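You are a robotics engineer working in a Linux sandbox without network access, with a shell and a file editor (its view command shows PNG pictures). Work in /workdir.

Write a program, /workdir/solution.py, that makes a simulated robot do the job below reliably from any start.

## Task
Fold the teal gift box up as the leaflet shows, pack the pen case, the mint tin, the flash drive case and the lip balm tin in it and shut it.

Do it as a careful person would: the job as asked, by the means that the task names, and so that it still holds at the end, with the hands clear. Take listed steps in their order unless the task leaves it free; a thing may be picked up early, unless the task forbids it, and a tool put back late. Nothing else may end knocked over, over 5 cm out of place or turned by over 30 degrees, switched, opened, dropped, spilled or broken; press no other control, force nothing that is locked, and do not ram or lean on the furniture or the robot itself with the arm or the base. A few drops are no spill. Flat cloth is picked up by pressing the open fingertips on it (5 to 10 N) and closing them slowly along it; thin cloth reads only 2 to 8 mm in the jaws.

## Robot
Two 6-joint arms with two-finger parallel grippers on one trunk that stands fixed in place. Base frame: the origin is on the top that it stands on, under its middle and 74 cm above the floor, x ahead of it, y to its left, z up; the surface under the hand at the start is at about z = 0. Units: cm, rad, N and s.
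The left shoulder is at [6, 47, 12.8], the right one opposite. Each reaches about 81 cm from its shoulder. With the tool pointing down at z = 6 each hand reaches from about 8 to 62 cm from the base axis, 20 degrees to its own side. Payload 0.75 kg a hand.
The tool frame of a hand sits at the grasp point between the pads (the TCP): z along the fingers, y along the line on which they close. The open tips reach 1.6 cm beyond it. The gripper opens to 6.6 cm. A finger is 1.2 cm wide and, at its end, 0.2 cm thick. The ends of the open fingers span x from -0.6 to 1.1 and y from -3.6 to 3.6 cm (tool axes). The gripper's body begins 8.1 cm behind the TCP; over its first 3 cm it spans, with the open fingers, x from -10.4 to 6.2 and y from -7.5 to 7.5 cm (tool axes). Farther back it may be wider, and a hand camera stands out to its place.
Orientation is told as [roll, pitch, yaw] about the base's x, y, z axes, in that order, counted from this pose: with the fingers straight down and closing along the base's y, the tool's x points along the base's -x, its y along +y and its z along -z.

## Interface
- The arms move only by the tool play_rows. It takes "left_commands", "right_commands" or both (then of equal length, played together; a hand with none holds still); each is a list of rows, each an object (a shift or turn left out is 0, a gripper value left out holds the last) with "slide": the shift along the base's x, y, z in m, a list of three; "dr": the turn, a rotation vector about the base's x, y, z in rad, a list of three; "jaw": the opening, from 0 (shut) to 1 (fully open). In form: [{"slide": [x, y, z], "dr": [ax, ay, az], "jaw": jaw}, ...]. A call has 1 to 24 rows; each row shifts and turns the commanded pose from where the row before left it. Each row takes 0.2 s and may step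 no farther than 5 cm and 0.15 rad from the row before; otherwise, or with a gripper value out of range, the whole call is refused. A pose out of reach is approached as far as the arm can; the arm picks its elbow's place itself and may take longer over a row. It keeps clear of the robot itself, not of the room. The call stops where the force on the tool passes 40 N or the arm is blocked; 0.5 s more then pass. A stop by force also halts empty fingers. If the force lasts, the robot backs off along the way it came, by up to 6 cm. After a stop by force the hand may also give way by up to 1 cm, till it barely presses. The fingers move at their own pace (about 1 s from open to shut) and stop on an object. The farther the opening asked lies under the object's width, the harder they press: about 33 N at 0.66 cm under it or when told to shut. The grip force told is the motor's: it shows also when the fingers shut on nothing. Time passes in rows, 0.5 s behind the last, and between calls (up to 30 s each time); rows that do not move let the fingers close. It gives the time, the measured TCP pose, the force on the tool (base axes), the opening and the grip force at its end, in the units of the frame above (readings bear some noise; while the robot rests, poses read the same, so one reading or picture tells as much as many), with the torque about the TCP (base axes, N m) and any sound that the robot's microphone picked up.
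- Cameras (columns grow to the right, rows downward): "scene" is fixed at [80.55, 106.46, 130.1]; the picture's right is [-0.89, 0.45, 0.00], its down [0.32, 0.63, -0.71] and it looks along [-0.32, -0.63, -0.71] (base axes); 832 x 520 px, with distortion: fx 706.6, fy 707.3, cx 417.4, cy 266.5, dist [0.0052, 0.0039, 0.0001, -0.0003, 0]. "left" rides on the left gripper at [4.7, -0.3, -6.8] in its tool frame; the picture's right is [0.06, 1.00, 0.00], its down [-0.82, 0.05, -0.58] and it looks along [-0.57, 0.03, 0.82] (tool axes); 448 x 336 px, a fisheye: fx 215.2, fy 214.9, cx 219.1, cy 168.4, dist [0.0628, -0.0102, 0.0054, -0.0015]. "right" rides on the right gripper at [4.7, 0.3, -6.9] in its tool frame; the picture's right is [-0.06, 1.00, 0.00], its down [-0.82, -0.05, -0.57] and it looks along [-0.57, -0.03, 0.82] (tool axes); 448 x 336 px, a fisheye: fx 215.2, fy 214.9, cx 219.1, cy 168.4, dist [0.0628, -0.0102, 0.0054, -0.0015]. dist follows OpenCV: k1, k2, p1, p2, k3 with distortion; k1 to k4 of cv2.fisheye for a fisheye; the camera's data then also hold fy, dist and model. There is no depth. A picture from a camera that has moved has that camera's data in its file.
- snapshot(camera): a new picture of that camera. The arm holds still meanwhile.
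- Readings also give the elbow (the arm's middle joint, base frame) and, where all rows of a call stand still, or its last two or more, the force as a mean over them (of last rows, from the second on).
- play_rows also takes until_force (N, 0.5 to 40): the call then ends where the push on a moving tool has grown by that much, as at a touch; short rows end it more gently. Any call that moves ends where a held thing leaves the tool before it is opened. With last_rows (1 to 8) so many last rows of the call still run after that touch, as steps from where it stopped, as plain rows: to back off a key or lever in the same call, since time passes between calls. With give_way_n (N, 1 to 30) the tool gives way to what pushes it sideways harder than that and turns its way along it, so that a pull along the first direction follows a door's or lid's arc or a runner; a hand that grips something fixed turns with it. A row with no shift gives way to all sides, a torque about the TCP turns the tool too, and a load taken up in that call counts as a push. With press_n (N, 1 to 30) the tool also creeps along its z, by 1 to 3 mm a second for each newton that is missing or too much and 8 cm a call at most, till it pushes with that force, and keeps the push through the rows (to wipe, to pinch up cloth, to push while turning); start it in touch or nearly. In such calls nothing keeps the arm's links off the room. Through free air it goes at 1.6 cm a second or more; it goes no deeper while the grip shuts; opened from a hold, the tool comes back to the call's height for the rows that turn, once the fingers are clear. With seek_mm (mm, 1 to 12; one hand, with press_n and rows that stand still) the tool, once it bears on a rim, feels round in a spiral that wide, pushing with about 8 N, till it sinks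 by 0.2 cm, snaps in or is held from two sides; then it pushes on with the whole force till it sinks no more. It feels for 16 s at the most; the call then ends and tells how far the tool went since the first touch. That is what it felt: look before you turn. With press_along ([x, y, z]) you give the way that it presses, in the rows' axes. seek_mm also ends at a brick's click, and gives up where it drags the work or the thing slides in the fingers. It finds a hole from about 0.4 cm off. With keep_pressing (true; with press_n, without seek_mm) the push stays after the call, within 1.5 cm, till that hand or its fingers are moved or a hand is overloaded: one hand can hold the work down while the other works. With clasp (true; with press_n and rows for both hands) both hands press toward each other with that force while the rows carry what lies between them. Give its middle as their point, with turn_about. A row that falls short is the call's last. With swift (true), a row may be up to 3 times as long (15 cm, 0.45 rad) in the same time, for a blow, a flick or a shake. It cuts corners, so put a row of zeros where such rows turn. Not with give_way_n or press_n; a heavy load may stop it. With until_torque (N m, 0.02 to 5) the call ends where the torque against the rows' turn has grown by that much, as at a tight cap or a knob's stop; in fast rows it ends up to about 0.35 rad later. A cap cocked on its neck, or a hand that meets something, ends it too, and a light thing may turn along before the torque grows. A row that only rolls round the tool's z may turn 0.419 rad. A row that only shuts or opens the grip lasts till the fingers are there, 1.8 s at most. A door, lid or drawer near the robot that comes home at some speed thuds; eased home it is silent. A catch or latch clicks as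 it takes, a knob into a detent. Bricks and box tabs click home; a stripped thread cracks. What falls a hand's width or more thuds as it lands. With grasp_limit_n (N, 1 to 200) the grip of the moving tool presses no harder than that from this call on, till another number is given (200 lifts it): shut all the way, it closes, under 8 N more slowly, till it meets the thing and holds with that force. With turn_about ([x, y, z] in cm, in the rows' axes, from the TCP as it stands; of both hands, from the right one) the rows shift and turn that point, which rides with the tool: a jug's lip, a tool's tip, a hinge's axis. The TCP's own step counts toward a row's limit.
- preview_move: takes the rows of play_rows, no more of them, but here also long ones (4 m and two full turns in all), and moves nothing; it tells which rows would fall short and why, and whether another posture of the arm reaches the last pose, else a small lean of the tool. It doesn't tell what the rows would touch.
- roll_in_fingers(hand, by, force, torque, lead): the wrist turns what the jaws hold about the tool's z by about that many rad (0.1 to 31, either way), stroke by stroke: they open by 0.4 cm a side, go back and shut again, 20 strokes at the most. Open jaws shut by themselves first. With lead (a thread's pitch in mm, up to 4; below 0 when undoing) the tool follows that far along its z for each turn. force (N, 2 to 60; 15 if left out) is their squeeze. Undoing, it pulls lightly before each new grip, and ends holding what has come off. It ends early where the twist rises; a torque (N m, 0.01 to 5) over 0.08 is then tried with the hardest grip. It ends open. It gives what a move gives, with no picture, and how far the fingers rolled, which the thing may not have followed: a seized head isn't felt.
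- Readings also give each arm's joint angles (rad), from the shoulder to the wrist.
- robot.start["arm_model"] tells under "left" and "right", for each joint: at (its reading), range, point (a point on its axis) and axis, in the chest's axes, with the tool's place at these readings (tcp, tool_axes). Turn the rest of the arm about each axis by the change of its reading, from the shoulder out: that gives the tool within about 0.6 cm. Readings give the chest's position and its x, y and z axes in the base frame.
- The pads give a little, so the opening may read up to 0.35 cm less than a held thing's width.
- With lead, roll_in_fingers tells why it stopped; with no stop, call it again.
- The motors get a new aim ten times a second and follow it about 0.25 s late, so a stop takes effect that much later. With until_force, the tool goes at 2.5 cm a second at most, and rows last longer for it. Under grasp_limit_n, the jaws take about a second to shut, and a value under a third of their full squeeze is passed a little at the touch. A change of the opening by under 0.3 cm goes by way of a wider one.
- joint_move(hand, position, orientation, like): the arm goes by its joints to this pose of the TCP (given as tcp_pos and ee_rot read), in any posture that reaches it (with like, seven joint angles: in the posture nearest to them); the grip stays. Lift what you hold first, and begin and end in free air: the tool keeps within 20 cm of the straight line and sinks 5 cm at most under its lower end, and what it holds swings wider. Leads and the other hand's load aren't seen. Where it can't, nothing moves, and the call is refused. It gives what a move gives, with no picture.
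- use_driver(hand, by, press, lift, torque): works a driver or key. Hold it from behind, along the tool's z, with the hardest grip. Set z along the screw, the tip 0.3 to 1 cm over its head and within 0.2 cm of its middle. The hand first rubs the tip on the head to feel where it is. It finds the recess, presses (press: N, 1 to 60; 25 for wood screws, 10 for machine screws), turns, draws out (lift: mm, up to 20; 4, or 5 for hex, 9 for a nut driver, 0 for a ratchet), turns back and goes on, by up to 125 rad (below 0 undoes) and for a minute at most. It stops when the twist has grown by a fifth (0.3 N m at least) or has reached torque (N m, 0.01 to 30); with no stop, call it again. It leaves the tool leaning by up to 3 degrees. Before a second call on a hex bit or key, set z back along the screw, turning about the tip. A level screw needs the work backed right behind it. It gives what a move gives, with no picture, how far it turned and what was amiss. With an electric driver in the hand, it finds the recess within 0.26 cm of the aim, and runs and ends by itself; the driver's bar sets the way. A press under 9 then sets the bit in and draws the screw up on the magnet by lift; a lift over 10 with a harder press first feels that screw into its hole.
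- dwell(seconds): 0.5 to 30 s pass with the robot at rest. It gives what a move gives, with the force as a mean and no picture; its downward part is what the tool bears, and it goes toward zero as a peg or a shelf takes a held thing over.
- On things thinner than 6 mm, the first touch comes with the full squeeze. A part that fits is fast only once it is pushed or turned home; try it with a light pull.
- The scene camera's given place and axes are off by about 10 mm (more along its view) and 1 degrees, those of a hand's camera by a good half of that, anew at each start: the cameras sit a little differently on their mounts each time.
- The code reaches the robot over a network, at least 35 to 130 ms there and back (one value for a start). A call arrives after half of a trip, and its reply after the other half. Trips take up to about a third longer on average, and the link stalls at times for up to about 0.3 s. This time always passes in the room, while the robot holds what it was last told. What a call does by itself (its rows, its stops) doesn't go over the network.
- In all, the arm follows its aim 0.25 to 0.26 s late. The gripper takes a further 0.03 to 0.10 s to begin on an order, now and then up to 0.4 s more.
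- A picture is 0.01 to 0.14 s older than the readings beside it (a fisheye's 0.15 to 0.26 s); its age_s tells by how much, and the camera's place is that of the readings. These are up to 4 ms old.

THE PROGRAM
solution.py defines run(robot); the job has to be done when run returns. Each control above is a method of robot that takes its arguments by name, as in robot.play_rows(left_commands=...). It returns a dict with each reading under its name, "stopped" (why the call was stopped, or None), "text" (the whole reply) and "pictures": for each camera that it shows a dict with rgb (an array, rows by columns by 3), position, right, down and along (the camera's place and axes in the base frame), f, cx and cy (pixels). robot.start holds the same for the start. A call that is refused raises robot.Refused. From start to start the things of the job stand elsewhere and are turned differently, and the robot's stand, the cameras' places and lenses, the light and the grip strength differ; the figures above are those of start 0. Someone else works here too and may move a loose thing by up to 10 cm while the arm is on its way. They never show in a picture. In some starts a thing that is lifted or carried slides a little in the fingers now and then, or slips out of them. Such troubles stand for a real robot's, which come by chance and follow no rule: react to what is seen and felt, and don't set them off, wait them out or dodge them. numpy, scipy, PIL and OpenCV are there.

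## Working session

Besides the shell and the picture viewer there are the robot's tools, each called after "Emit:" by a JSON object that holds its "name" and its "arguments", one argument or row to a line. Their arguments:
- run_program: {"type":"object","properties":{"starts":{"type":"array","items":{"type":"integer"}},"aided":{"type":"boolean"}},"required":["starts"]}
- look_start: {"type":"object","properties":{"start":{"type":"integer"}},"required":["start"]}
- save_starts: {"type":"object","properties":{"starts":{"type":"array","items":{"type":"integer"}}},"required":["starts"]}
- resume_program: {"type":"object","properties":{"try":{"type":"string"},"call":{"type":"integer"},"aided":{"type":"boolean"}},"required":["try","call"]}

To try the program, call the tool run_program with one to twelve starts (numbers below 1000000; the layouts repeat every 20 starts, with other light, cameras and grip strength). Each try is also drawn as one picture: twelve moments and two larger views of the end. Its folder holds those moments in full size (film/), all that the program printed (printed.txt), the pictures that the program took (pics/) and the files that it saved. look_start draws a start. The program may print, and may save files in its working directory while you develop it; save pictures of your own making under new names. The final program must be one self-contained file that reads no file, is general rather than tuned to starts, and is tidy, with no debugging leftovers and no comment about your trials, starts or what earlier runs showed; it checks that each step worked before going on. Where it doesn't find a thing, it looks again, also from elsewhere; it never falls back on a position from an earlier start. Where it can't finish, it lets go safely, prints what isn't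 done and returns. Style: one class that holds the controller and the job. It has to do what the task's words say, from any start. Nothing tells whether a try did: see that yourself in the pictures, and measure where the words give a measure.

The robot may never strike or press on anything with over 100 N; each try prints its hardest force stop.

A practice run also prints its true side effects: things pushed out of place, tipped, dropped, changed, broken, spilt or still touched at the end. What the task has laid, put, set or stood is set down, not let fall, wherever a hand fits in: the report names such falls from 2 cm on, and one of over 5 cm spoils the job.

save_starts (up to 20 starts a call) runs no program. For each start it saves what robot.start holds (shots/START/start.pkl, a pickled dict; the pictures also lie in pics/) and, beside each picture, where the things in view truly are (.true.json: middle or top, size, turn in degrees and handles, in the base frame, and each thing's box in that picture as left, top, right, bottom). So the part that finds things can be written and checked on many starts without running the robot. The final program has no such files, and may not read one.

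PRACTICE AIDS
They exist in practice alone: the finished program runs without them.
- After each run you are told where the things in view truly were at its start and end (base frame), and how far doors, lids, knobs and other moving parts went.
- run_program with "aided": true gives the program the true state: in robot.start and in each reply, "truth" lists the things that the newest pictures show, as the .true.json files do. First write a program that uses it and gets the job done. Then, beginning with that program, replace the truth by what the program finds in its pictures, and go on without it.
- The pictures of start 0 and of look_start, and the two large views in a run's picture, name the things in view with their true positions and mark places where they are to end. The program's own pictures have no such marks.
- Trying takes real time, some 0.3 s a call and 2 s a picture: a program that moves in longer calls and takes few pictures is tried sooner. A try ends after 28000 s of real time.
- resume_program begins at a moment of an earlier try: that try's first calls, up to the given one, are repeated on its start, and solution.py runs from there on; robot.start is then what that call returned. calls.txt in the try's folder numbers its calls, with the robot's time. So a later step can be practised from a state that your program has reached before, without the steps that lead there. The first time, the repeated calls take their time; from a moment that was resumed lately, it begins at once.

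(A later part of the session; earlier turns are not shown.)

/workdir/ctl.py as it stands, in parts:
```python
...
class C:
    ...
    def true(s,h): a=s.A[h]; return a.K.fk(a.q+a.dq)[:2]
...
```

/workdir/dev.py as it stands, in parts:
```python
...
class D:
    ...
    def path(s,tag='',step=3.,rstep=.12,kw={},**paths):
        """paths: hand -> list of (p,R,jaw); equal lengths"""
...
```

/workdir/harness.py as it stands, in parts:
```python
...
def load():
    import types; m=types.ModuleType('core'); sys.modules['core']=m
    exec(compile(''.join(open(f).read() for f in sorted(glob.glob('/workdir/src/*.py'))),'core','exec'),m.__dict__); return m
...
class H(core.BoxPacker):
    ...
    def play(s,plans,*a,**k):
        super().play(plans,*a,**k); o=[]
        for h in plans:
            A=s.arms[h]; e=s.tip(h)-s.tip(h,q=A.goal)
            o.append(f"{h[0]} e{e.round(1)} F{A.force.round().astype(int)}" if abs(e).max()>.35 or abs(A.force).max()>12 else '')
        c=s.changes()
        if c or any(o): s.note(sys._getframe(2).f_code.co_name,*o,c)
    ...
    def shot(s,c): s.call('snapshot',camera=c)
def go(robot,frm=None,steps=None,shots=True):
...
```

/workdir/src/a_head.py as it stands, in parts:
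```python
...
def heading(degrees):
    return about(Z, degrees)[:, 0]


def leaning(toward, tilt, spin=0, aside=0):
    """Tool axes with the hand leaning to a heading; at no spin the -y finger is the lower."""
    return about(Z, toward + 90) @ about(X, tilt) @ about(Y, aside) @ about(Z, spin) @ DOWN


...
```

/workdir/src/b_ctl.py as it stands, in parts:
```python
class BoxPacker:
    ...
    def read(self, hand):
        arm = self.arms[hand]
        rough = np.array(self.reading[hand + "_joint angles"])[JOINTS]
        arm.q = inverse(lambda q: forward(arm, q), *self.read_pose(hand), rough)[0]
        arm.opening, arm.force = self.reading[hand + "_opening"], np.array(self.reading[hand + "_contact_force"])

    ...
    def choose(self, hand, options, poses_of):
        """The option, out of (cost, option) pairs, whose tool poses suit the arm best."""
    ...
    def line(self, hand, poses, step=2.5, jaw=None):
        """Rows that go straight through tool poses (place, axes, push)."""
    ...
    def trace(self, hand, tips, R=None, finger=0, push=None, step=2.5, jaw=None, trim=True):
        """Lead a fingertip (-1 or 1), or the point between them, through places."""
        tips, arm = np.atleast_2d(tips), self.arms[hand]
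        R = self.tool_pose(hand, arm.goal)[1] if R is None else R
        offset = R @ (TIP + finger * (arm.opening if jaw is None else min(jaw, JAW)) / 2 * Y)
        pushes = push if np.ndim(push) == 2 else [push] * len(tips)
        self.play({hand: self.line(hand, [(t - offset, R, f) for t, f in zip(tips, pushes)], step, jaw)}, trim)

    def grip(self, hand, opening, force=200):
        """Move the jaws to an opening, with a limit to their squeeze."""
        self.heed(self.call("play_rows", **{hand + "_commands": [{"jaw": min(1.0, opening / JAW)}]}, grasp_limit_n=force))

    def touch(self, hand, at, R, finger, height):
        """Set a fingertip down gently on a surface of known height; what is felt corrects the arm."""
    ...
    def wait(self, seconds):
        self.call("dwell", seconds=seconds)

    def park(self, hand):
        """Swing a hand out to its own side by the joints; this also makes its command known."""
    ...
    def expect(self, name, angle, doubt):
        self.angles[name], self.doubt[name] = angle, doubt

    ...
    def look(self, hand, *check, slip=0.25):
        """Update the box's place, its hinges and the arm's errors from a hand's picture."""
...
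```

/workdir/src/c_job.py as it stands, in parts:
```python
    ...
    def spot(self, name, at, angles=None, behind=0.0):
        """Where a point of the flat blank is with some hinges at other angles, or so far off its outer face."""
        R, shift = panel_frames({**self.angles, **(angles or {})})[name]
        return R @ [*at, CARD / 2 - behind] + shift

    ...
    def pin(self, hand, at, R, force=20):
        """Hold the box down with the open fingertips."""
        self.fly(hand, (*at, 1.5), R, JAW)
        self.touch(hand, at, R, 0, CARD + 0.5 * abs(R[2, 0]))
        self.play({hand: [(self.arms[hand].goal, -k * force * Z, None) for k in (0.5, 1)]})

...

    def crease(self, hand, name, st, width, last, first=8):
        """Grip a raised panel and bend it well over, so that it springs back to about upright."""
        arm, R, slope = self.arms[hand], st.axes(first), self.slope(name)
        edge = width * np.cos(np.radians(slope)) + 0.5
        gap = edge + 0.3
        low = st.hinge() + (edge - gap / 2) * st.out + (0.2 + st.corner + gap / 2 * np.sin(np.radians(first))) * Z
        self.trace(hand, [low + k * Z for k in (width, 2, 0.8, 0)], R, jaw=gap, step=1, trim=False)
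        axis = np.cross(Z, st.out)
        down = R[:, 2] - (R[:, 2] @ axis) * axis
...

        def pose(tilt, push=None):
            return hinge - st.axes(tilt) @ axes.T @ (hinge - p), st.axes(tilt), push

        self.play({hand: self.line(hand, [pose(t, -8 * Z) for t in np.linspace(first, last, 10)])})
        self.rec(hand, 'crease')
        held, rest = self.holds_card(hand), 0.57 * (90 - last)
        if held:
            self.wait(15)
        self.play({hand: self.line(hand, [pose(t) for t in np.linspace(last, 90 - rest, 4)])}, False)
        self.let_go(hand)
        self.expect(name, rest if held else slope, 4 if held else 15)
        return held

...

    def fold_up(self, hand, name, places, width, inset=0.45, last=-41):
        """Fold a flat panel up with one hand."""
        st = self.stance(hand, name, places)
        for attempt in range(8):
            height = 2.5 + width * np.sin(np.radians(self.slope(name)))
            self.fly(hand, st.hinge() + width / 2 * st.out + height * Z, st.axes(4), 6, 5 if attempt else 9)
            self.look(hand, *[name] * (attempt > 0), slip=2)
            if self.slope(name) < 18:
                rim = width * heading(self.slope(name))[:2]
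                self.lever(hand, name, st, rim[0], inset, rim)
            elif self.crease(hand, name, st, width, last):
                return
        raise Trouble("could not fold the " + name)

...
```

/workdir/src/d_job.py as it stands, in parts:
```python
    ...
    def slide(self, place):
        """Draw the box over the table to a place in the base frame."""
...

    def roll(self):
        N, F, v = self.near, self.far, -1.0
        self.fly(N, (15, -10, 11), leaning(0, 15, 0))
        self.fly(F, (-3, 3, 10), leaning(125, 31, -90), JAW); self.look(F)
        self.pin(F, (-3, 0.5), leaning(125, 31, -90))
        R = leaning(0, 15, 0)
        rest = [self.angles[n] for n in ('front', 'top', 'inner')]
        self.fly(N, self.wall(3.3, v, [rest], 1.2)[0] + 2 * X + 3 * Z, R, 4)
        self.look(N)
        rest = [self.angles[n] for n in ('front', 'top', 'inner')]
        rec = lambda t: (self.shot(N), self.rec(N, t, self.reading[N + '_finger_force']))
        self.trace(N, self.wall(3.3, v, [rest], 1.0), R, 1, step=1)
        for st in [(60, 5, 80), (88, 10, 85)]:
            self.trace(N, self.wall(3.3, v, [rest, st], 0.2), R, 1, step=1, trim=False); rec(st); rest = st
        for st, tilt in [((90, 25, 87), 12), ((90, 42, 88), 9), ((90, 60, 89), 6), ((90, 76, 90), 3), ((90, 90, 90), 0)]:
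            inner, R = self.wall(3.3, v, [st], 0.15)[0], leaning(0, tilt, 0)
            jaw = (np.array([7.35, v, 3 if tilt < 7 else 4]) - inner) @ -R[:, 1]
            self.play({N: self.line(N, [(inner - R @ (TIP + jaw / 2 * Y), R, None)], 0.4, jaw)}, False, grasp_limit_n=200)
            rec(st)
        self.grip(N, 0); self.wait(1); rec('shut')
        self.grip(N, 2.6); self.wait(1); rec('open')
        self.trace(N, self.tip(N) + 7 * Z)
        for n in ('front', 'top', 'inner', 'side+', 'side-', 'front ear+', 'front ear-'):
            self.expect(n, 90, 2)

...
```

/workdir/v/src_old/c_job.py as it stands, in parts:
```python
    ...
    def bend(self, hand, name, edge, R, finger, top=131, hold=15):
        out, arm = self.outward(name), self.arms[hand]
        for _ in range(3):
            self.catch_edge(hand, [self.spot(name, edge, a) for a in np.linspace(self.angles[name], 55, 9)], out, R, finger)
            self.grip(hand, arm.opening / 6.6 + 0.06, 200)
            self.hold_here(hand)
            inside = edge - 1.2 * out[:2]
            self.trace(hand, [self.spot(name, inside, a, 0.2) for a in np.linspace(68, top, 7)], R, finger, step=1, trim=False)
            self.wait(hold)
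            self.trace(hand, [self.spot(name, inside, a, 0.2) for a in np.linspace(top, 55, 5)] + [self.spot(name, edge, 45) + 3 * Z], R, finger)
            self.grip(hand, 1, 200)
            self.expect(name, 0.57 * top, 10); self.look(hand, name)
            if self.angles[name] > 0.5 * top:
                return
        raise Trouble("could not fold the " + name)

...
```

Emit:
{"name": "run_program", "arguments": {
  "starts": [0,6],
  "aided": true
}}

```text
start 0: the program ran to its end; ended at 458 s after 242 calls; force stops 0; side effects: gift box is still touched; picture: runs/043_start0/film.png
truly, at the start (base frame, cm): teal gift box middle [30.0, -12.0, 0.2], turned 90.0 degrees; pen case middle [23.4, 33.9, 1.4], turned -22.0 degrees; teal gift box inside top [29.8, -12.0, 0.3], turned 90.0 degrees; mint tin middle [16.7, 28.5, 1.3], turned -22.0 degrees; flash drive case middle [24.7, 25.4, 1.4], turned -22.0 degrees; lip balm tin middle [17.9, 19.8, 1.4], turned -22.0 degrees; teal gift box left front ear middle [39.7, -24.0, 0.2], turned to -0.0 degrees (shut 90.0, open 0.0); teal gift box left side middle [30.0, -24.0, 0.2], turned to 0.0 degrees (shut 90.0, open 0.0); teal gift box left back ear middle [20.5, -24.0, 0.2], turned to 0.0 degrees (shut 90.0, open 0.0); gift tray middle [20.5, 26.5, 0.6], turned -22.0 degrees; teal gift box front wall middle [39.5, -12.0, 0.2], turned to -0.0 degrees (shut 90.0, open 0.0); teal gift box wall top middle [42.2, -12.0, 0.2], turned to -0.0 degrees (shut 90.0, open 0.0); teal gift box inner wall middle [44.8, -12.0, 0.2], turned to 0.0 degrees (shut 90.0, open 0.0); teal gift box left lid wing middle [11.1, -23.0, 0.2], turned to 0.0 degrees (shut 90.0, open 0.0); teal gift box back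 wall middle [20.4, -12.0, 0.2], turned to -0.0 degrees (shut 90.0, open 0.0)
truly, at the end (base frame, cm): teal gift box middle [30.7, -15.1, 0.2], turned 86.0 degrees; pen case middle [23.4, 33.9, 1.4], turned -22.0 degrees; teal gift box inside top [30.5, -15.0, 0.3], turned 86.0 degrees; mint tin middle [16.7, 28.5, 1.3], turned -22.0 degrees; flash drive case middle [24.7, 25.4, 1.4], turned -22.0 degrees; lip balm tin middle [17.9, 19.8, 1.4], turned -22.0 degrees; teal gift box back wall middle [21.2, -14.4, 0.2], turned to 0.1 degrees (shut 90.0, open 0.0); teal gift box right back ear middle [24.0, -6.9, 3.0], turned to 80.1 degrees (shut 90.0, open 0.0); teal gift box inner wall middle [42.4, -15.9, 3.9], turned to 86.1 degrees (shut 90.0, open 0.0); teal gift box right side middle [31.4, -4.9, 2.5], turned to 77.4 degrees (shut 90.0, open 0.0); teal gift box left back ear middle [22.9, -22.4, 3.2], turned to 80.6 degrees (shut 90.0, open 0.0); teal gift box left front ear middle [37.4, -23.1, 3.3], turned to 81.5 degrees (shut 90.0, open 0.0); teal gift box front wall middle [40.1, -15.7, 0.8], turned to 16.1 degrees (shut 90.0, open 0.0); teal gift box wall top middle [42.7, -15.9, 1.6], turned to 0.8 degrees (shut 90.0, open 0.0); teal gift box right front ear middle [38.4, -8.2, 3.1], turned to 82.1 degrees (shut 90.0, open 0.0); teal gift box left side middle [29.9, -25.4, 2.4], turned to 72.9 degrees (shut 90.0, open 0.0)
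truly, parts that move: teal gift box left front ear turns from 90 (shut) to 0 (open) degrees: -0 at the start, -1.4 to 139.9 on the way, 81.5 at the end; teal gift box left side turns from 90 (shut) to 0 (open) degrees: 0 at the start, 0 to 130.5 on the way, 72.9 at the end; teal gift box left back ear turns from 90 (shut) to 0 (open) degrees: 0 at the start, -1.4 to 140.5 on the way, 80.6 at the end; teal gift box front wall turns from 90 (shut) to 0 (open) degrees: -0 at the start, -0.2 to 49 on the way, 16.1 at the end; teal gift box wall top turns from 90 (shut) to 0 (open) degrees: -0 at the start, -0.7 to 7.6 on the way, 0.8 at the end; teal gift box inner wall turns from 90 (shut) to 0 (open) degrees: 0 at the start, 0 to 147.6 on the way, 86.1 at the end; teal gift box left lid wing turns from 90 (shut) to 0 (open) degrees: 0 at the start, 0 to 0.4 on the way, 0.4 at the end; teal gift box back wall turns from 90 (shut) to 0 (open) degrees: -0 at the start, -1.1 to 0.7 on the way, 0.1 at the end

start 6: the program ran to its end; ended at 262 s after 133 calls; force stops 0; side effects: gift box right side is still touched; picture: runs/043_start6/film.png
truly, at the start (base frame, cm): teal gift box middle [20.0, -17.0, 0.2], turned 90.0 degrees; pen case middle [23.3, 23.2, 1.4], turned -73.0 degrees; teal gift box inside top [19.8, -17.0, 0.3], turned 90.0 degrees; mint tin middle [14.9, 25.2, 1.3], turned -73.0 degrees; flash drive case middle [17.4, 16.9, 1.4], turned -73.0 degrees; lip balm tin middle [8.8, 18.8, 1.4], turned -73.0 degrees; teal gift box right front ear middle [29.7, -5.0, 0.2], turned to -0.0 degrees (shut 90.0, open 0.0); teal gift box inner wall middle [34.8, -17.0, 0.2], turned to 0.0 degrees (shut 90.0, open 0.0); teal gift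 box wall top middle [32.2, -17.0, 0.2], turned to -0.0 degrees (shut 90.0, open 0.0); teal gift box front wall middle [29.5, -17.0, 0.2], turned to -0.0 degrees (shut 90.0, open 0.0); teal gift box right side middle [20.0, -5.0, 0.2], turned to 0.0 degrees (shut 90.0, open 0.0); gift tray middle [15.7, 20.9, 0.6], turned -73.0 degrees; teal gift box right back ear middle [10.5, -5.0, 0.2], turned to 0.0 degrees (shut 90.0, open 0.0); teal gift box left front ear middle [29.7, -29.0, 0.2], turned to -0.0 degrees (shut 90.0, open 0.0); teal gift box back wall middle [10.4, -17.0, 0.2], turned to -0.0 degrees (shut 90.0, open 0.0); teal gift box left side middle [20.0, -29.0, 0.2], turned to 0.0 degrees (shut 90.0, open 0.0)
truly, at the end (base frame, cm): teal gift box middle [19.8, -19.2, 0.2], turned 90.0 degrees; pen case middle [23.3, 23.2, 1.4], turned -73.0 degrees; teal gift box inside top [19.6, -19.2, 0.3], turned 90.0 degrees; mint tin middle [14.9, 25.2, 1.3], turned -73.0 degrees; flash drive case middle [17.4, 16.9, 1.4], turned -73.0 degrees; lip balm tin middle [8.8, 18.8, 1.4], turned -73.0 degrees; teal gift box right side middle [19.8, -9.0, 2.4], turned to 75.1 degrees (shut 90.0, open 0.0); teal gift box left side middle [19.7, -29.6, 2.4], turned to 72.1 degrees (shut 90.0, open 0.0); teal gift box right back ear middle [12.5, -11.5, 3.1], turned to 79.7 degrees (shut 90.0, open 0.0); teal gift box right front ear middle [27.2, -11.8, 3.2], turned to 79.3 degrees (shut 90.0, open 0.0); teal gift box left front ear middle [29.4, -29.7, 2.4], turned to 0.0 degrees (shut 90.0, open 0.0); teal gift box left back ear middle [10.2, -29.5, 2.4], turned to 0.1 degrees (shut 90.0, open 0.0); teal gift box front wall middle [29.3, -19.3, 0.2], turned to 0.7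 degrees (shut 90.0, open 0.0); teal gift box back wall middle [10.2, -19.2, 0.2], turned to 0.0 degrees (shut 90.0, open 0.0); teal gift box wall top middle [32.0, -19.3, 0.2], turned to 0.0 degrees (shut 90.0, open 0.0); teal gift box inner wall middle [34.6, -19.4, 0.3], turned to 0.0 degrees (shut 90.0, open 0.0)
truly, parts that move: teal gift box right front ear turns from 90 (shut) to 0 (open) degrees: -0 at the start, -0.5 to 139 on the way, 79.3 at the end; teal gift box inner wall turns from 90 (shut) to 0 (open) degrees: 0 at the start, 0 to 0 on the way, 0 at the end; teal gift box wall top turns from 90 (shut) to 0 (open) degrees: -0 at the start, -0 to -0 on the way, 0 at the end; teal gift box front wall turns from 90 (shut) to 0 (open) degrees: -0 at the start, -0 to 1 on the way, 0.7 at the end; teal gift box right side turns from 90 (shut) to 0 (open) degrees: 0 at the start, 0 to 131.7 on the way, 75.1 at the end; teal gift box right back ear turns from 90 (shut) to 0 (open) degrees: 0 at the start, 0 to 136.7 on the way, 79.7 at the end; teal gift box left front ear turns from 90 (shut) to 0 (open) degrees: -0 at the start, -0 to -0 on the way, 0 at the end; teal gift box back wall turns from 90 (shut) to 0 (open) degrees: -0 at the start, -0.9 to 0.2 on the way, 0 at the end
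```

```bash
cd /workdir; cat L; cut -c1-220 runs/043_start0/log.txt | grep -v '^[0-9]* trace\|^[0-9]* line\|preview' | head -230
```

```text
#!/bin/bash
# show the log of the n newest runs, from step S on; V=1 also shows the per-move lines
cd /workdir; for d in $(ls -d runs/* | tail -${1:-1}); do echo "## $d"; awk -v s="===== $S" 'index($0,s){p=1} p||/TROUBLE|TXT|BAD/' $d/log.txt | grep -v " touch . e" | grep -v "wait $" | { if [ -z "$V" ]; then grep -v "^[0-9]* [a-z_]* [lr] e\["; else cat; fi; } | cut -c1-${W:-150}; grep -A30 Traceback $d/printed.txt | tail -8; done; date
0 ===== find_blank 0.0
1 find_blank  box[30.0, -12.0, 0.2, 90.0, 0]
8 look r  222/234 d [-2.72 -1.4  -0.14]  
10 look l  240/252 d [-0.47 -0.09 -0.01]  
13 look r  209/243 d [-0.19  0.   -0.  ]  
15 look l  189/204 d [0.18 0.1  0.03]  
15 ===== sides 16.2
17 choose 1.0 ((0, -9.65), 0, 0)
20 look r  108/116 d [-0.23 -0.06  0.07]  
23 touch right 0.3 [-0.8  0.2  9. ]
24 fold_up r e[ 0. -0. -0.] F[ 2  1 15] 
24 P [ 0. -0. -0.] [ 2.  1. 15.] 5.89 
25 G [-0.1 -0.1 -0. ] [-1. -1. 13.] 4.65 box[30.0, -12.3, 0.2, 90.0, 0]
26 fold_up r e[ 0.1 -0.2 -0.1] F[ -4 -11  21] s-=50 box[30.2, -11.8, 0.2, 90.0, 0]
26 R [ 0.1 -0.2 -0.1] [ -4. -11.  21.] 4.36 
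27 wait 
28 fold_up  s-=26 box[30.2, -11.5, 0.2, 90.0, 0]
29 fold_up r e[-0.1 -0.2 -0.5] F[1 2 0] 
31 look r  95/110 d [-0.01 -0.4   0.05] s-=27~2(26) 
33 fold_up r e[ 0.4 -0.1  0.7] F[ -4 -10  20] s-=55 box[30.5, -9.9, 0.2, 90.0, 0]
34 fold_up r e[0.4 0.3 0.2] F[2 0 8] s-=59
35 fold_up r e[-0.1  0.5  0.4] F[-2  2 14] s-=129 box[30.6, -11.1, 0.2, 90.0, 0]
35 crease [-0.1  0.5  0.4] [-2.  2. 14.] 0.16 
36 wait s-=130
37 fold_up r e[0.1 0.1 0.5] F[4 1 5] s-=74
39 choose 0.39 ((-3, 9.65), 180, 0)
42 look r  139/153 d [-0.09 -0.53  0.1 ]  
46 touch right 0.27 [-1.3 -1.3  8. ]
47 fold_up r e[ 0.  0. -0.] F[ 2  6 15] 
47 P [ 0.  0. -0.] [ 2.  6. 15.] 5.85 
48 G [-0.1  0.1 -0.1] [ 2.  6. 12.] 4.51 box[30.7, -10.9, 0.2, 90.0, 0]
49 fold_up r e[-0.2 -0.9 -0.8] F[0 1 1] s+=9 box[30.6, -12.0, 0.2, 91.0, 0]
49 R [-0.2 -0.9 -0.8] [0. 1. 1.] 0.99 
53 look r  94/110 d [0.49 1.07 0.09]  
59 touch r e[-0.2  0.2  0.3] F[ 1  3 12] 
59 touch right 0.08 [ 0.7  2.9 12.1]
60 fold_up r e[-0. -0. -0.] F[ 2  0 13] 
60 P [-0. -0. -0.] [ 2. -0. 13.] 5.77 
61 G [-0.1  0.  -0. ] [ 0. -0. 10.] 4.39 box[30.6, -11.8, 0.2, 91.0, 0]
62 fold_up r e[-0.3 -0.3  0.1] F[-5 -6 23] s+=60 box[30.6, -13.0, 0.2, 92.0, 0]
62 R [-0.3 -0.3  0.1] [-5. -6. 23.] 4.09 
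63 wait 
64 fold_up  s+=33
67 look r  88/92 d [0.22 1.01 0.01] s+=34~2(33) 
69 fold_up r e[-0.1  0.2  0.4] F[ 3 10  3] s+=81
71 fold_up  s+=130 box[30.2, -13.4, 0.2, 91.0, 0]
71 crease [-0.2 -0.2  0.1] [3. 2. 4.] 0.17 
72 wait box[30.2, -13.6, 0.2, 91.0, 0]
73 fold_up  front=1 back=-1 s+=74 box[30.3, -13.2, 0.3, 91.0, 1]
75 let_go  back=-0 box[30.2, -13.2, 0.2, 91.0, 0]
75 ===== ears_far 162.4
75 choose 1.0 (0, 0)
78 look r  110/124 d [-0.08 -0.6   0.08] s+=86~4(74) 
80 clasp side- [-0.1  0.  -0. ] [-2. -2.  3.] 0.17 s-=72 box[30.2, -12.5, 0.2, 91.0, 0]
80 choose 0.86 (0, 0)
84 look l  86/109 d [ 0.35 -0.56 -0.05] s+=86~4(74) s-=72~7(71) 
86 clasp back ear+ [-0.1 -0.3  0.2] [ 0. -6.  7.] 0.22 s+=81 be+=-2
88 ears l e[ 0.3 -0.1  0.5] F[  6 -14   1] s-=70 be+=141 box[29.7, -11.8, 0.2, 92.0, 1]
88 ear [ 0.3 -0.1  0.5] [  6. -14.   1.] 0.22 
89 wait 
90 ears l e[ 0.1 -0.4  0.5] F[  6 -18   0] s+=82 be+=81 box[29.8, -11.8, 0.2, 91.0, 0]
92 let_go  s-=71 s+=77 box[30.2, -12.2, 0.2, 90.0, 0]
92 rest [-0.1  0.2 -0.3] [-1.  1. -5.] 2.19 
92 choose 0.4 (180, 12)
95 look l  101/104 d [-0.45  0.17  0.2 ] s-=71~6(71) 
97 clasp front ear+ [-0.1 -0.  -0. ] [-2.  1.  2.] 0.17 s+=85 box[30.1, -12.2, 0.2, 91.0, 0]
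99 ears l e[-0.4 -0.3  0.1] F[-6  6 -2] fe+=141
99 ear [-0.4 -0.3  0.1] [-6.  6. -2.] 0.16 
100 wait 
101 ears  fe+=81
103 let_go  s+=77
103 rest [-0.  -0.  -0.2] [ 6. -9. -1.] 2.19 
105 ===== ears_near 228.9
105 choose 1.0 (0, 0)
108 look l  169/181 d [ 0.28  0.3  -0.12] s+=83~2(77) be+=77~3(80) 
110 clasp side+ [-0.  -0.2  0.2] [ 4. -5.  8.] 0.17 s+=80
110 choose 0.95 (180, 0)
114 look r  133/139 d [0.34 0.5  0.02] be+=81~2(80) 
116 clasp back ear- [-0.1  0.1 -0. ] [1. 3. 6.] 0.19 be-=-1
118 ears  s-=70 be-=140 box[29.7, -12.5, 0.2, 91.0, 0]
118 ear [0.  0.2 0.2] [-2.  0.  1.] 0.2 
119 wait 
120 ears  be-=81 box[29.8, -12.5, 0.2, 92.0, 0]
122 rest [-0.1 -0.2 -0. ] [ 1.  0. -4.] 2.18 
122 choose 1.0 (0, 0)
126 look r  121/127 d [-0.06 -0.12  0.05] fe+=82~2(81) 
128 clasp front ear- [-0.1  0.  -0. ] [-2.  0.  6.] 0.18 fe-=-1 s-=71
130 ears  fe-=139
130 ear [-0.1  0.2  0. ] [ 5.  5. -2.] 0.17 
131 wait 
132 ears  fe-=80 box[29.7, -12.4, 0.2, 91.0, 0]
134 rest [-0.  -0.   0.1] [-0. -0. -4.] 2.2 
136 let_go l e[-0.1  0.1 -0.4] F[-1  0 -4] s+=77
136 ===== inner 294.0
137 inner l e[ 0.2  0.2 -0.6] F[-5  9 -3] 
138 choose 0.18 ((12.5, 0), 0, 0)
141 look r  106/112 d [ 0.19 -0.03 -0.03] s-=72~2(71) fe-=83~3(80) 
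146 touch right 0.06 [ 0.5 -0.1  7.4]
147 fold_up r e[ 0.  0. -0.] F[ 4  5 14] front=0
147 P [ 0.  0. -0.] [ 5.  5. 14.] 5.35 
148 G [-0.1 -0.  -0. ] [ 5.  3. 15.] 4.45 box[30.0, -12.4, 0.2, 92.0, 0]
149 fold_up r e[-0.2 -0.3  0.1] F[-2 -3 20] top=5 inner=45 box[29.2, -12.5, 0.2, 90.0, 0]
149 R [-0.2 -0.3  0.1] [-2. -3. 20.] 4.18 
150 wait top=2 inner=48
151 fold_up  top=-1 inner=24
154 look r  95/100 d [0.49 0.52 0.03] inner=22~2(24) s-=72~2(71) fe-=83~2(80) 
156 fold_up r e[0.1 0.2 1. ] F[8 8 9] top=7 inner=74 box[29.2, -12.3, 0.2, 90.0, 0]
157 fold_up  box[29.0, -12.3, 0.2, 90.0, 0]
158 fold_up r e[-0.2 -0.1  0.2] F[ 0 -1 12] inner=124 box[28.7, -12.5, 0.2, 89.0, 0]
158 crease [-0.2 -0.1  0.2] [-0. -1. 12.] 0.18 
159 wait top=3 inner=128
160 fold_up  front=1 top=1 inner=72 box[29.1, -12.4, 0.2, 90.0, 0]
162 ===== front 358.9
162 choose 0.15 ((7.15, 0), 0, 0)
165 look r  95/125 d [ 0.08 -0.08 -0.02] inner=75~2(72) ['fe+', 's+']
171 touch right 0.01 [-2.1 -3.4  7.6]
172 front r e[-0.  0. -0.] F[ 4  5 15] 
172 P [-0.  0. -0.] [ 4.  5. 15.] 6.51 
173 G [-0.1 -0.  -0. ] [ 0. -1. 10.] 5.51 inner=86 box[29.3, -12.4, 0.2, 90.0, 0]
174 front r e[-0.2 -0.2  0.1] F[ 1 -1 20] front=49 top=4 inner=88 box[28.7, -12.6, 0.2, 88.0, 0]
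174 R [-0.2 -0.2  0.1] [ 1. -1. 20.] 5.16 
175 wait 
176 front  front=26 top=2 inner=76 box[28.4, -12.5, 0.2, 89.0, 0]
179 look r  173/202 d [0.84 0.44 0.  ] front=28~2(26) ['fe+']
179 ===== move 391.7
186 touch right -0.06 [0.  0.3 7.2]
188 slide r e[-0.4  0.2  0. ] F[1 6 3] box[30.7, -15.1, 0.2, 86.0, 0]
189 slide  box[30.8, -15.3, 0.2, 86.0, 0]
191 look r  125/130 d [ 0.59 -0.69  0.01]  
191 ===== roll 409.6
198 look l  250/261 d [-0.46  0.17 -0.01] be-=81~2(81) 
203 touch left 0.08 [-1.8  1.4  5.1]
204 roll l e[-0.   0.  -0.1] F[  6 -16  20] 
207 look r  174/181 d [ 0.31  0.22 -0.02]  
209 roll  front=27 inner=80 box[30.7, -15.1, 0.2, 86.0, 0]
210 (60, 5, 80) 0.2 [-0. -0. -0.] [ 7.  5. -1.] 3.99 
211 roll r e[ 0.6 -0.1  0.8] F[10  4  5] fe-=88 s-=72 front=40 top=5 inner=107
212 (88, 10, 85) 1.0 [ 0.6 -0.1  0.8] [10.  5.  5.] 4.04 
213 go r e[ 0.9 -0.1  1.7] F[10  2 12] fe-=91 front=42 fe+=84
214 (90, 25, 87) 0.8 [ 0.9 -0.1  1.7] [ 9.  3. 12.] 3.55 
215 go r e[ 0.9 -0.   1.8] F[ 8  0 11] fe-=96 s-=73 front=40 top=7 inner=118 s+=90 fe+=90
216 (90, 42, 88) 1.2 [ 0.9 -0.   1.8] [ 8.  1. 11.] 3.09 
217 go r e[ 1.  -0.   2.3] F[ 6  0 17] fe-=93 front=37 s+=91 fe+=87
218 (90, 60, 89) 0.3 [ 1.  -0.   2.3] [ 6.  0. 17.] 2.5 
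219 go r e[0.7 0.1 1.8] F[4 0 4] fe-=94 front=35 inner=136 s+=78 fe+=95
220 (90, 76, 90) 2.1 [0.7 0.1 1.8] [4. 0. 4.] 1.75 
221 go r e[0.5 0.1 1.3] F[5 2 3] fe-=90 front=30 inner=146 fe+=90
222 (90, 90, 90) 0.1 [0.5 0.1 1.3] [5. 3. 3.] 0.98 
224 wait inner=148 s+=78
225 shut 23.4 [0.4 0.1 1.1] [3. 3. 3.] 0.02 
227 wait fe-=82 front=6 top=6 inner=146 fe+=82
228 open 0.0 [0.1 0.1 1.1] [0. 0. 2.] 2.62 
229 roll  front=16 top=1 inner=86
229 ===== end 458.3
```

```bash
cd /workdir; cut -c1-260 runs/043_start6/log.txt | tail -42
```

```text
75 G [-0.   0.1 -0.1] [ 0. -1. 10.] 4.46 box[20.0, -17.7, 0.2, 91.0, 0]
76 fold_up r e[-0.2 -0.1  0.2] F[-4 -2 22] s+=50 box[20.0, -18.9, 0.2, 91.0, 0]
76 R [-0.2 -0.1  0.2] [-4. -1. 22.] 3.97 
77 wait 
78 fold_up  s+=26
81 look r  80/93 d [0.29 0.84 0.01] s+=28~2(26) 
83 fold_up r e[0.1 0.5 1.1] F[ 2  6 12] s+=76
84 fold_up  s+=80
85 fold_up  s+=130 box[20.1, -18.9, 0.2, 92.0, 0]
85 crease [-0.  -0.1  0. ] [-1. -1. 10.] 0.22 
86 wait s+=132
87 fold_up  front=1 s+=75 box[19.7, -18.7, 0.2, 91.0, 1]
89 let_go  box[19.8, -18.7, 0.2, 91.0, 0]
89 ===== ears_far 186.7
89 preview every row is in reach
89 choose 1.0 (0, 0)
92 look r  65/68 d [ 0.06  0.17 -0.04]  
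94 clasp side- [-0.  -0.   0.1] [1. 1. 8.] 0.17 s-=72
94 preview every row is in reach
94 choose -0.7 (0, -24)
98 look l  120/129 d [-0.23 -0.7   0.05]  
100 clasp back ear+ [-0.1 -0.  -0.2] [ 2. -2.  6.] 0.18 
102 ears  s+=72 be+=136 box[19.8, -18.7, 0.2, 90.0, 0]
102 ear [-0.2 -0.2  0.2] [-1.  6.  0.] 0.21 
103 wait box[19.8, -18.7, 0.2, 91.0, 0]
104 ears  s+=74 be+=80 box[19.8, -18.7, 0.2, 90.0, 0]
106 rest [ 0.1 -0.1 -0.2] [ 1. -7. -2.] 2.21 
106 preview every row is in reach
106 choose 0.7 (180, 12)
109 look l  118/132 d [-0.03  0.   -0.06]  
111 clasp front ear+ [ 0.  -0.2 -0. ] [-5. 12.  1.] 0.19 s+=76
113 ears  fe+=139 s+=74
113 ear [-0.1 -0.1  0.1] [-4.  6. -1.] 0.19 
114 wait 
115 ears  fe+=80
117 rest [-0.  -0.  -0.1] [  3. -10.  -0.] 2.19 
119 ===== ears_near 252.8
119 preview every row is in reach
119 choose 1.0 (0, 0)
122 look l  157/189 d [-0.3   0.47 -0.02] s+=75~2(74) be+=78~4(80) 
124 clasp side+ [ 0.1 -0.1  0.1] [-2.  8.  1.] 0.19 s+=75 box[19.8, -19.2, 0.2, 90.0, 0]
124 TROUBLE the right hand cannot reach its work
```

```bash
cd /workdir; ls runs/043_start0 runs/043_start0/film | head -60; cat mont.py; python mont.py v/m.png 3 1.0 runs/043_start0/p20[7-9]r.png runs/043_start0/p21[0-8]r.png
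```

```text
runs/043_start0:
calls.txt
film
film.png
log.txt
p005s.png
p008r.png
p010l.png
p013r.png
p015l.png
p020r.png
p031r.png
p042r.png
p053r.png
p067r.png
p078r.png
p084l.png
p095l.png
p108l.png
p114r.png
p126r.png
p141r.png
p154r.png
p165r.png
p179r.png
p191r.png
p198l.png
p207r.png
p210r.png
p212r.png
p214r.png
p216r.png
p218r.png
p220r.png
p222r.png
p225r.png
p228r.png
p230l.png
p231r.png
p232s.png
pics
pics.pkl
printed.txt
solution.py
states.pkl

runs/043_start0/film:
00_0s.png
01_15s.png
02_47s.png
03_80s.png
04_101s.png
05_137s.png
06_176s.png
07_227s.png
08_274s.png
09_326s.png
10_422s.png
11_458s.png
import sys, cv2, numpy as np
# usage: mont.py out cols scale files...
out,cols,sc=sys.argv[1],int(sys.argv[2]),float(sys.argv[3])
ims=[]
import os
if os.path.exists(out): os.remove(out)
for f in [f for f in sys.argv[4:] if os.path.exists(f)]:
    im=cv2.imread(f); im=cv2.resize(im,None,fx=sc,fy=sc,interpolation=cv2.INTER_CUBIC if sc>1 else cv2.INTER_AREA)
    cv2.putText(im,f.split('/')[-1][:-4],(4,16),0,.55,(0,255,255),1,cv2.LINE_AA); ims.append(im)
H=max(i.shape[0] for i in ims); W=max(i.shape[1] for i in ims)
rows=(len(ims)+cols-1)//cols
M=np.zeros((rows*H,cols*W,3),np.uint8)
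for k,i in enumerate(ims): M[k//cols*H:k//cols*H+i.shape[0],k%cols*W:k%cols*W+i.shape[1]]=i
cv2.imwrite(out,M)
```

View /workdir/v/m.png

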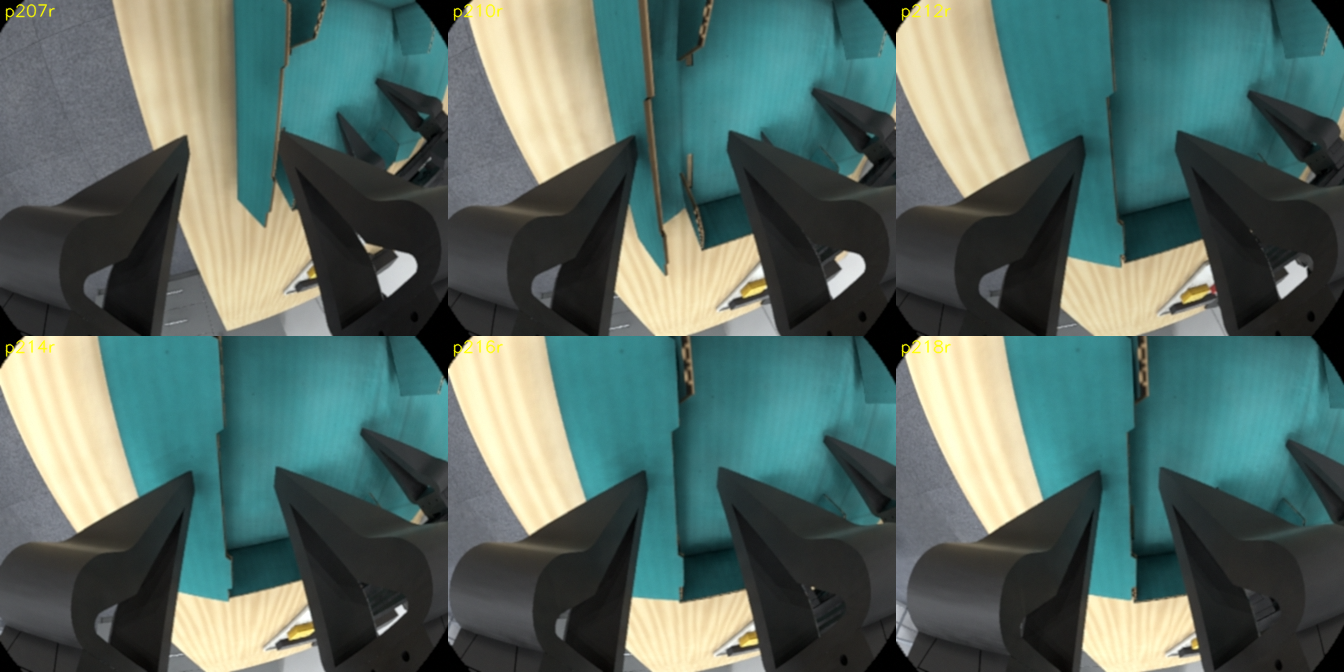

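```bash
cd /workdir; python - <<'E'
import re
s=open('src/d_job.py').read()
i=s.index('    def roll(self):')
s=s[:i]+'''    def spanning(self, hand, st, stages, push=None):
        """Rows that put the two fingertips at (outer, inner) places, stage by stage."""
        arm, plan = self.arms[hand], []
        start = arm.goal, arm.push
        for outer, inner in stages:
            gap = outer - inner
            jaw, R = np.linalg.norm(gap), st.axes(-np.degrees(np.arctan2(gap[2], gap @ st.out)))
            plan += self.line(hand, [((outer + inner) / 2 - R @ TIP, R, push)], 0.6, jaw)
            arm.goal, arm.push = plan[-1][:2]
        arm.goal, arm.push = start
        return plan

    def roll(self):
        N, F = self.near, self.far
        self.fly(N, (15, -10, 11), leaning(0, 15, 0))
        self.fly(F, (-3, 3, 10), leaning(125, 31, -90), JAW); self.look(F)
        self.pin(F, (-3, 0.5), leaning(125, 31, -90))

        def pose(tip, tilt, way):
            R = leaning(0, tilt, *way)
            return tip - R @ (TIP + (1 if way[0] else -1) * JAW / 2 * Y), R

        def front(angle):
            return self.spot("front", (10.9, 0), {"front": angle}, 0.2)

        way = self.choose(N, [(abs(aside) / 40, (spin, aside)) for spin in (0, 180) for aside in (0, -12, 12, -24, 24)],
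                          lambda way: [pose(np.array([13, 0, z]), 42, way) for z in (8, 1.4)]
                          + [pose(front(90) - z * Z, tilt, way) for tilt, z in ((42, 0), (20, 0), (0, 2))])
        st = SimpleNamespace(out=X, axes=lambda tilt: leaning(0, tilt, *way))
        p, R = pose(np.array([14, 0, 7]), 42, way)
        self.fly(N, p + R @ TIP, R, JAW)
        self.look(N)
        rec = lambda t: (self.shot(N), self.rec(N, t, self.reading[N + '_finger_force']))
        knee = self.spot("top", (12.5, 0))
        tips = [knee + (1.2, 0, 1), knee + (1.0, 0, -1)] + [front(a) for a in np.linspace(self.angles["front"] + 5, 92, 7)]
        self.play({N: self.line(N, [(*pose(tip, 42, way), None) for tip in tips], 0.8)}, False)
        rec('up')
        for top, inner, tilt in ((0, 55, 44), (5, 85, 32), (15, 100, 16), (35, 105, 4), (60, 100, 0), (90, 90, 0)):
            tip = self.spot("inner", (15.7, 0), {"front": 90, "top": top, "inner": inner}, 0.15)
            outer = np.array([7.25, 0, tip[2] - (7.25 - tip[0]) * np.tan(np.radians(tilt))])
            self.play({N: self.spanning(N, st, [(outer, tip)])}, False, grasp_limit_n=200)
            rec((top, inner))
        self.grip(N, 0); self.wait(1); rec('shut')
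        self.trace(N, self.tip(N) - 0.8 * Z, trim=False); rec('down')
        self.grip(N, 2.6); self.wait(1); rec('open')
        self.trace(N, self.tip(N) + 7 * Z)
        for n in ('front', 'top', 'inner', 'side+', 'side-', 'front ear+', 'front ear-'):
            self.expect(n, 90, 2)
        self.rec(N, 'rolled')

    def flatten(self, hand, name, st, width, last=166):
        """Press a raised panel down onto its parent, so that it springs back no farther than upright."""
        arm, slope, r = self.arms[hand], self.slope(name), width - 0.9
        self.look(hand, slip=2)
        inner = st.hinge() - (width + 0.6) * st.out + (CARD + st.corner) * Z

        def outer(angle, behind=CARD / 2):
            c, s, _ = heading(angle)
            return st.hinge() + (r * c + behind * s) * st.out + (CARD / 2 + st.corner + r * s - behind * c) * Z

        R = st.axes(-20)
        self.trace(hand, inner + 4.5 * Z, R, -st.outer, jaw=JAW)
        self.touch(hand, inner[:2], R, -st.outer, inner[2])
        inner[2] = self.tip(hand, -st.outer)[2]
        self.play({hand: [(arm.goal, -14 * Z, None)]})
        for a in (80, 102, 122, 138, 152, last):
            self.play({hand: self.spanning(hand, st, [(outer(a), inner)], -16 * Z)})
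            self.rec(hand, 'flat', a)
        self.wait(8)
        self.play({hand: self.spanning(hand, st, [(outer(a), inner) for a in (138, 102, 70)], -8 * Z)})
        self.trace(hand, self.tip(hand) + 5 * Z)
        self.rec(hand, 'rest')
        self.expect(name, 0.58 * last, 5)

    def lid_panel(self, name, places, width):
        st = self.fold_up(self.near, name, places, width, hold=0.5)
        self.flatten(self.near, name, st, width)

    def move2(self):
        self.park(self.far)
        self.slide((35, -16))

    def wing_near(self):
        self.lid_panel("wing-", [(u, -9.25) for u in (-19.7, -18)], 3.65)

    def wing_far(self):
        self.lid_panel("wing+", [(u, 9.25) for u in (-19.7, -18)], 3.65)

    def flap(self):
        self.lid_panel("flap", [(-25.2, v) for v in (0, -2)], 3.8)

    STEPS = 'find_blank sides ears_far ears_near inner front move roll move2 wing_near wing_far flap'.split()
'''
open('src/d_job.py','w').write(s)
s=open('src/c_job.py').read()
s=s.replace("def crease(self, hand, name, st, width, last, first=8):","def crease(self, hand, name, st, width, last, hold, first=8):").replace("            self.wait(15)\n","            self.wait(hold)\n")
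s=s.replace("inset=0.45, last=-41):","inset=0.45, last=-41, hold=15):").replace("            elif self.crease(hand, name, st, width, last):\n                return\n","            elif self.crease(hand, name, st, width, last, hold):\n                return st\n")
open('src/c_job.py','w').write(s)
E
cat off.py; cat > v/chk.py <<'E'
import sys; sys.path.insert(0,'/workdir')
from off import *
E
cat > solution.py <<'E'
import sys; sys.path.insert(0,'/workdir')
import harness
def run(robot): harness.go(robot, frm=('043_start0','roll'))
E
python - <<'E'
import json,glob,numpy as np
for k in range(20):
    t=json.load(open(glob.glob(f'/workdir/shots/{k}/pics/*scene.true.json')[0]))
    t=t if isinstance(t,list) else t.get('things',t)
    d={x['name']:x for x in t}
    tr=d['gift tray']; b=d['teal gift box']
    a=np.radians(tr['yaw']); R=np.array([[np.cos(a),-np.sin(a)],[np.sin(a),np.cos(a)]])
    c=np.array(tr['centre'][:2])+(np.array([[1,1],[1,-1],[-1,-1],[-1,1]])*np.array(tr['size'][:2])/2)@R.T
    print(k,b['centre'][:2],b['yaw'],tr['centre'][:2],tr['yaw'],c[np.argsort(c[:,1])[:2]].round().tolist(),[ (n,x['centre']) for n,x in d.items() if 'gift' not in n and n not in('pen case','mint tin','flash drive case','lip balm tin')])
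E
```

```text
import sys,pickle,glob,numpy as np
import harness
from core import *
class R_: start=None
def load(run,step):
    import os; os.chdir('/workdir/v'); d=harness.H(R_(),(run,step)); os.chdir('/workdir'); return d
0 [30.0, -12.0] 90.0 [20.5, 26.5] -22.0 [[24.0, 12.0], [8.0, 19.0]] []
1 [30.0, -17.0] 90.0 [19.7, 24.6] 51.0 [[23.0, 10.0], [35.0, 24.0]] []
2 [20.0, -17.0] 90.0 [12.5, 20.9] -103.0 [[22.0, 9.0], [-1.0, 15.0]] []
3 [20.0, -17.0] 90.0 [16.0, 26.0] -126.0 [[20.0, 12.0], [1.0, 26.0]] []
4 [20.0, -17.0] 90.0 [18.4, 24.8] -115.0 [[25.0, 12.0], [4.0, 22.0]] []
5 [20.0, -17.0] 90.0 [21.3, 21.0] -25.0 [[24.0, 6.0], [8.0, 14.0]] []
6 [20.0, -17.0] 90.0 [15.7, 20.9] -73.0 [[7.0, 9.0], [30.0, 16.0]] []
7 [20.0, -17.0] 90.0 [17.8, 22.1] -97.0 [[29.0, 12.0], [5.0, 15.0]] []
8 [20.0, -12.0] 90.0 [24.3, 24.0] 10.0 [[18.0, 11.0], [35.0, 14.0]] []
9 [20.0, -17.0] 90.0 [13.9, 23.8] 13.0 [[8.0, 10.0], [25.0, 14.0]] []
10 [30.0, -17.0] 90.0 [34.3, 19.3] 82.0 [[45.0, 9.0], [21.0, 12.0]] []
11 [30.0, -17.0] 90.0 [32.5, 14.9] 96.0 [[22.0, 5.0], [45.0, 7.0]] []
12 [20.0, -17.0] 90.0 [16.5, 25.2] 153.0 [[19.0, 10.0], [3.0, 19.0]] []
13 [25.0, -12.0] 90.0 [28.9, 26.6] -118.0 [[35.0, 13.0], [14.0, 24.0]] []Traceback (most recent call last):
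  File "<stdin>", line 6, in <module>
KeyError: 'gift tray'
```

Emit:
{"name": "resume_program", "arguments": {
  "try": "043_start0",
  "call": 191,
  "aided": true
}}

```text
start 0: the program ran to its end; ended at 422 s after 10 calls; force stops 0; side effects: gift box left front ear is still touched; picture: runs/044_start0/film.png
truly, at the start (base frame, cm): teal gift box middle [30.0, -12.0, 0.2], turned 90.0 degrees; pen case middle [23.4, 33.9, 1.4], turned -22.0 degrees; teal gift box inside top [29.8, -12.0, 0.3], turned 90.0 degrees; mint tin middle [16.7, 28.5, 1.3], turned -22.0 degrees; flash drive case middle [24.7, 25.4, 1.4], turned -22.0 degrees; lip balm tin middle [17.9, 19.8, 1.4], turned -22.0 degrees; teal gift box left front ear middle [39.7, -24.0, 0.2], turned to -0.0 degrees (shut 90.0, open 0.0); teal gift box left side middle [30.0, -24.0, 0.2], turned to 0.0 degrees (shut 90.0, open 0.0); teal gift box left back ear middle [20.5, -24.0, 0.2], turned to 0.0 degrees (shut 90.0, open 0.0); gift tray middle [20.5, 26.5, 0.6], turned -22.0 degrees; teal gift box front wall middle [39.5, -12.0, 0.2], turned to -0.0 degrees (shut 90.0, open 0.0); teal gift box wall top middle [42.2, -12.0, 0.2], turned to -0.0 degrees (shut 90.0, open 0.0); teal gift box inner wall middle [44.8, -12.0, 0.2], turned to 0.0 degrees (shut 90.0, open 0.0); teal gift box left lid wing middle [11.1, -23.0, 0.2], turned to 0.0 degrees (shut 90.0, open 0.0); teal gift box back wall middle [20.4, -12.0, 0.2], turned to -0.0 degrees (shut 90.0, open 0.0)
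truly, at the end (base frame, cm): teal gift box middle [36.7, -16.7, 0.2], turned 111.0 degrees; pen case middle [23.4, 33.9, 1.4], turned -22.0 degrees; teal gift box inside top [36.6, -16.8, 0.3], turned 111.0 degrees; mint tin middle [16.7, 28.5, 1.3], turned -22.0 degrees; flash drive case middle [24.7, 25.4, 1.4], turned -22.0 degrees; lip balm tin middle [17.9, 19.8, 1.4], turned -22.0 degrees; teal gift box left side middle [40.5, -26.7, 2.3], turned to 64.8 degrees (shut 90.0, open 0.0); teal gift box left front ear middle [47.8, -21.7, 3.3], turned to 52.6 degrees (shut 90.0, open 0.0); teal gift box right back ear middle [27.3, -12.2, 3.0], turned to 80.1 degrees (shut 90.0, open 0.0); teal gift box left back ear middle [32.9, -27.0, 3.4], turned to 80.6 degrees (shut 90.0, open 0.0); teal gift box front wall middle [45.5, -13.4, 1.0], turned to 21.2 degrees (shut 90.0, open 0.0); teal gift box right side middle [33.2, -7.2, 2.5], turned to 77.1 degrees (shut 90.0, open 0.0); teal gift box inner wall middle [47.8, -12.6, 4.4], turned to 75.9 degrees (shut 90.0, open 0.0); teal gift box wall top middle [47.9, -12.5, 2.0], turned to 1.4 degrees (shut 90.0, open 0.0); teal gift box back wall middle [27.8, -20.1, 0.2], turned to -0.3 degrees (shut 90.0, open 0.0); teal gift box right front ear middle [41.0, -7.3, 3.1], turned to 80.4 degrees (shut 90.0, open 0.0)
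truly, parts that move: teal gift box left front ear turns from 90 (shut) to 0 (open) degrees: -0 at the start, -1.4 to 139.9 on the way, 52.6 at the end; teal gift box left side turns from 90 (shut) to 0 (open) degrees: 0 at the start, 0 to 130.5 on the way, 64.8 at the end; teal gift box left back ear turns from 90 (shut) to 0 (open) degrees: 0 at the start, -1.4 to 140.5 on the way, 80.6 at the end; teal gift box front wall turns from 90 (shut) to 0 (open) degrees: -0 at the start, -0.2 to 49 on the way, 21.2 at the end; teal gift box wall top turns from 90 (shut) to 0 (open) degrees: -0 at the start, -0.7 to 7.5 on the way, 1.4 at the end; teal gift box inner wall turns from 90 (shut) to 0 (open) degrees: 0 at the start, 0 to 128 on the way, 75.9 at the end; teal gift box left lid wing turns from 90 (shut) to 0 (open) degrees: 0 at the start, 0 to 0.4 on the way, 0.4 at the end; teal gift box back wall turns from 90 (shut) to 0 (open) degrees: -0 at the start, -1.1 to 0.7 on the way, -0.3 at the end
```

```bash
cd /workdir; V=1 W=250 ./L; cat runs/044_start0/printed.txt | tail; python mont.py v/m.png 3 0.8 runs/044_start0/p*[lrs].png
```

```text
## runs/044_start0
191 ===== roll 409.6
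193 roll r e[-3.3  2.8 -8.1] F[-7 -4  1] fe-=53 s-=66 front=21 box[36.6, -16.7, 0.2, 110.0, 0]
196 roll  box[36.7, -16.7, 0.2, 111.0, 0]
198 look l BAD 3/241 d [ 0.23  0.05 -0.  ] be-=27~8(81) ['lid', 'flap', 'w+', 's+', 'be+', 's-', 'base', 'back', 'w-', 'inner', 'fe+', 'be-', 'front', 'top']
198 look l  189/206 d [ 0.64 -0.04  0.  ] be-=81~2(81) 
198 TROUBLE the left hand cannot reach its place
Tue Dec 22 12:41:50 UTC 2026
```

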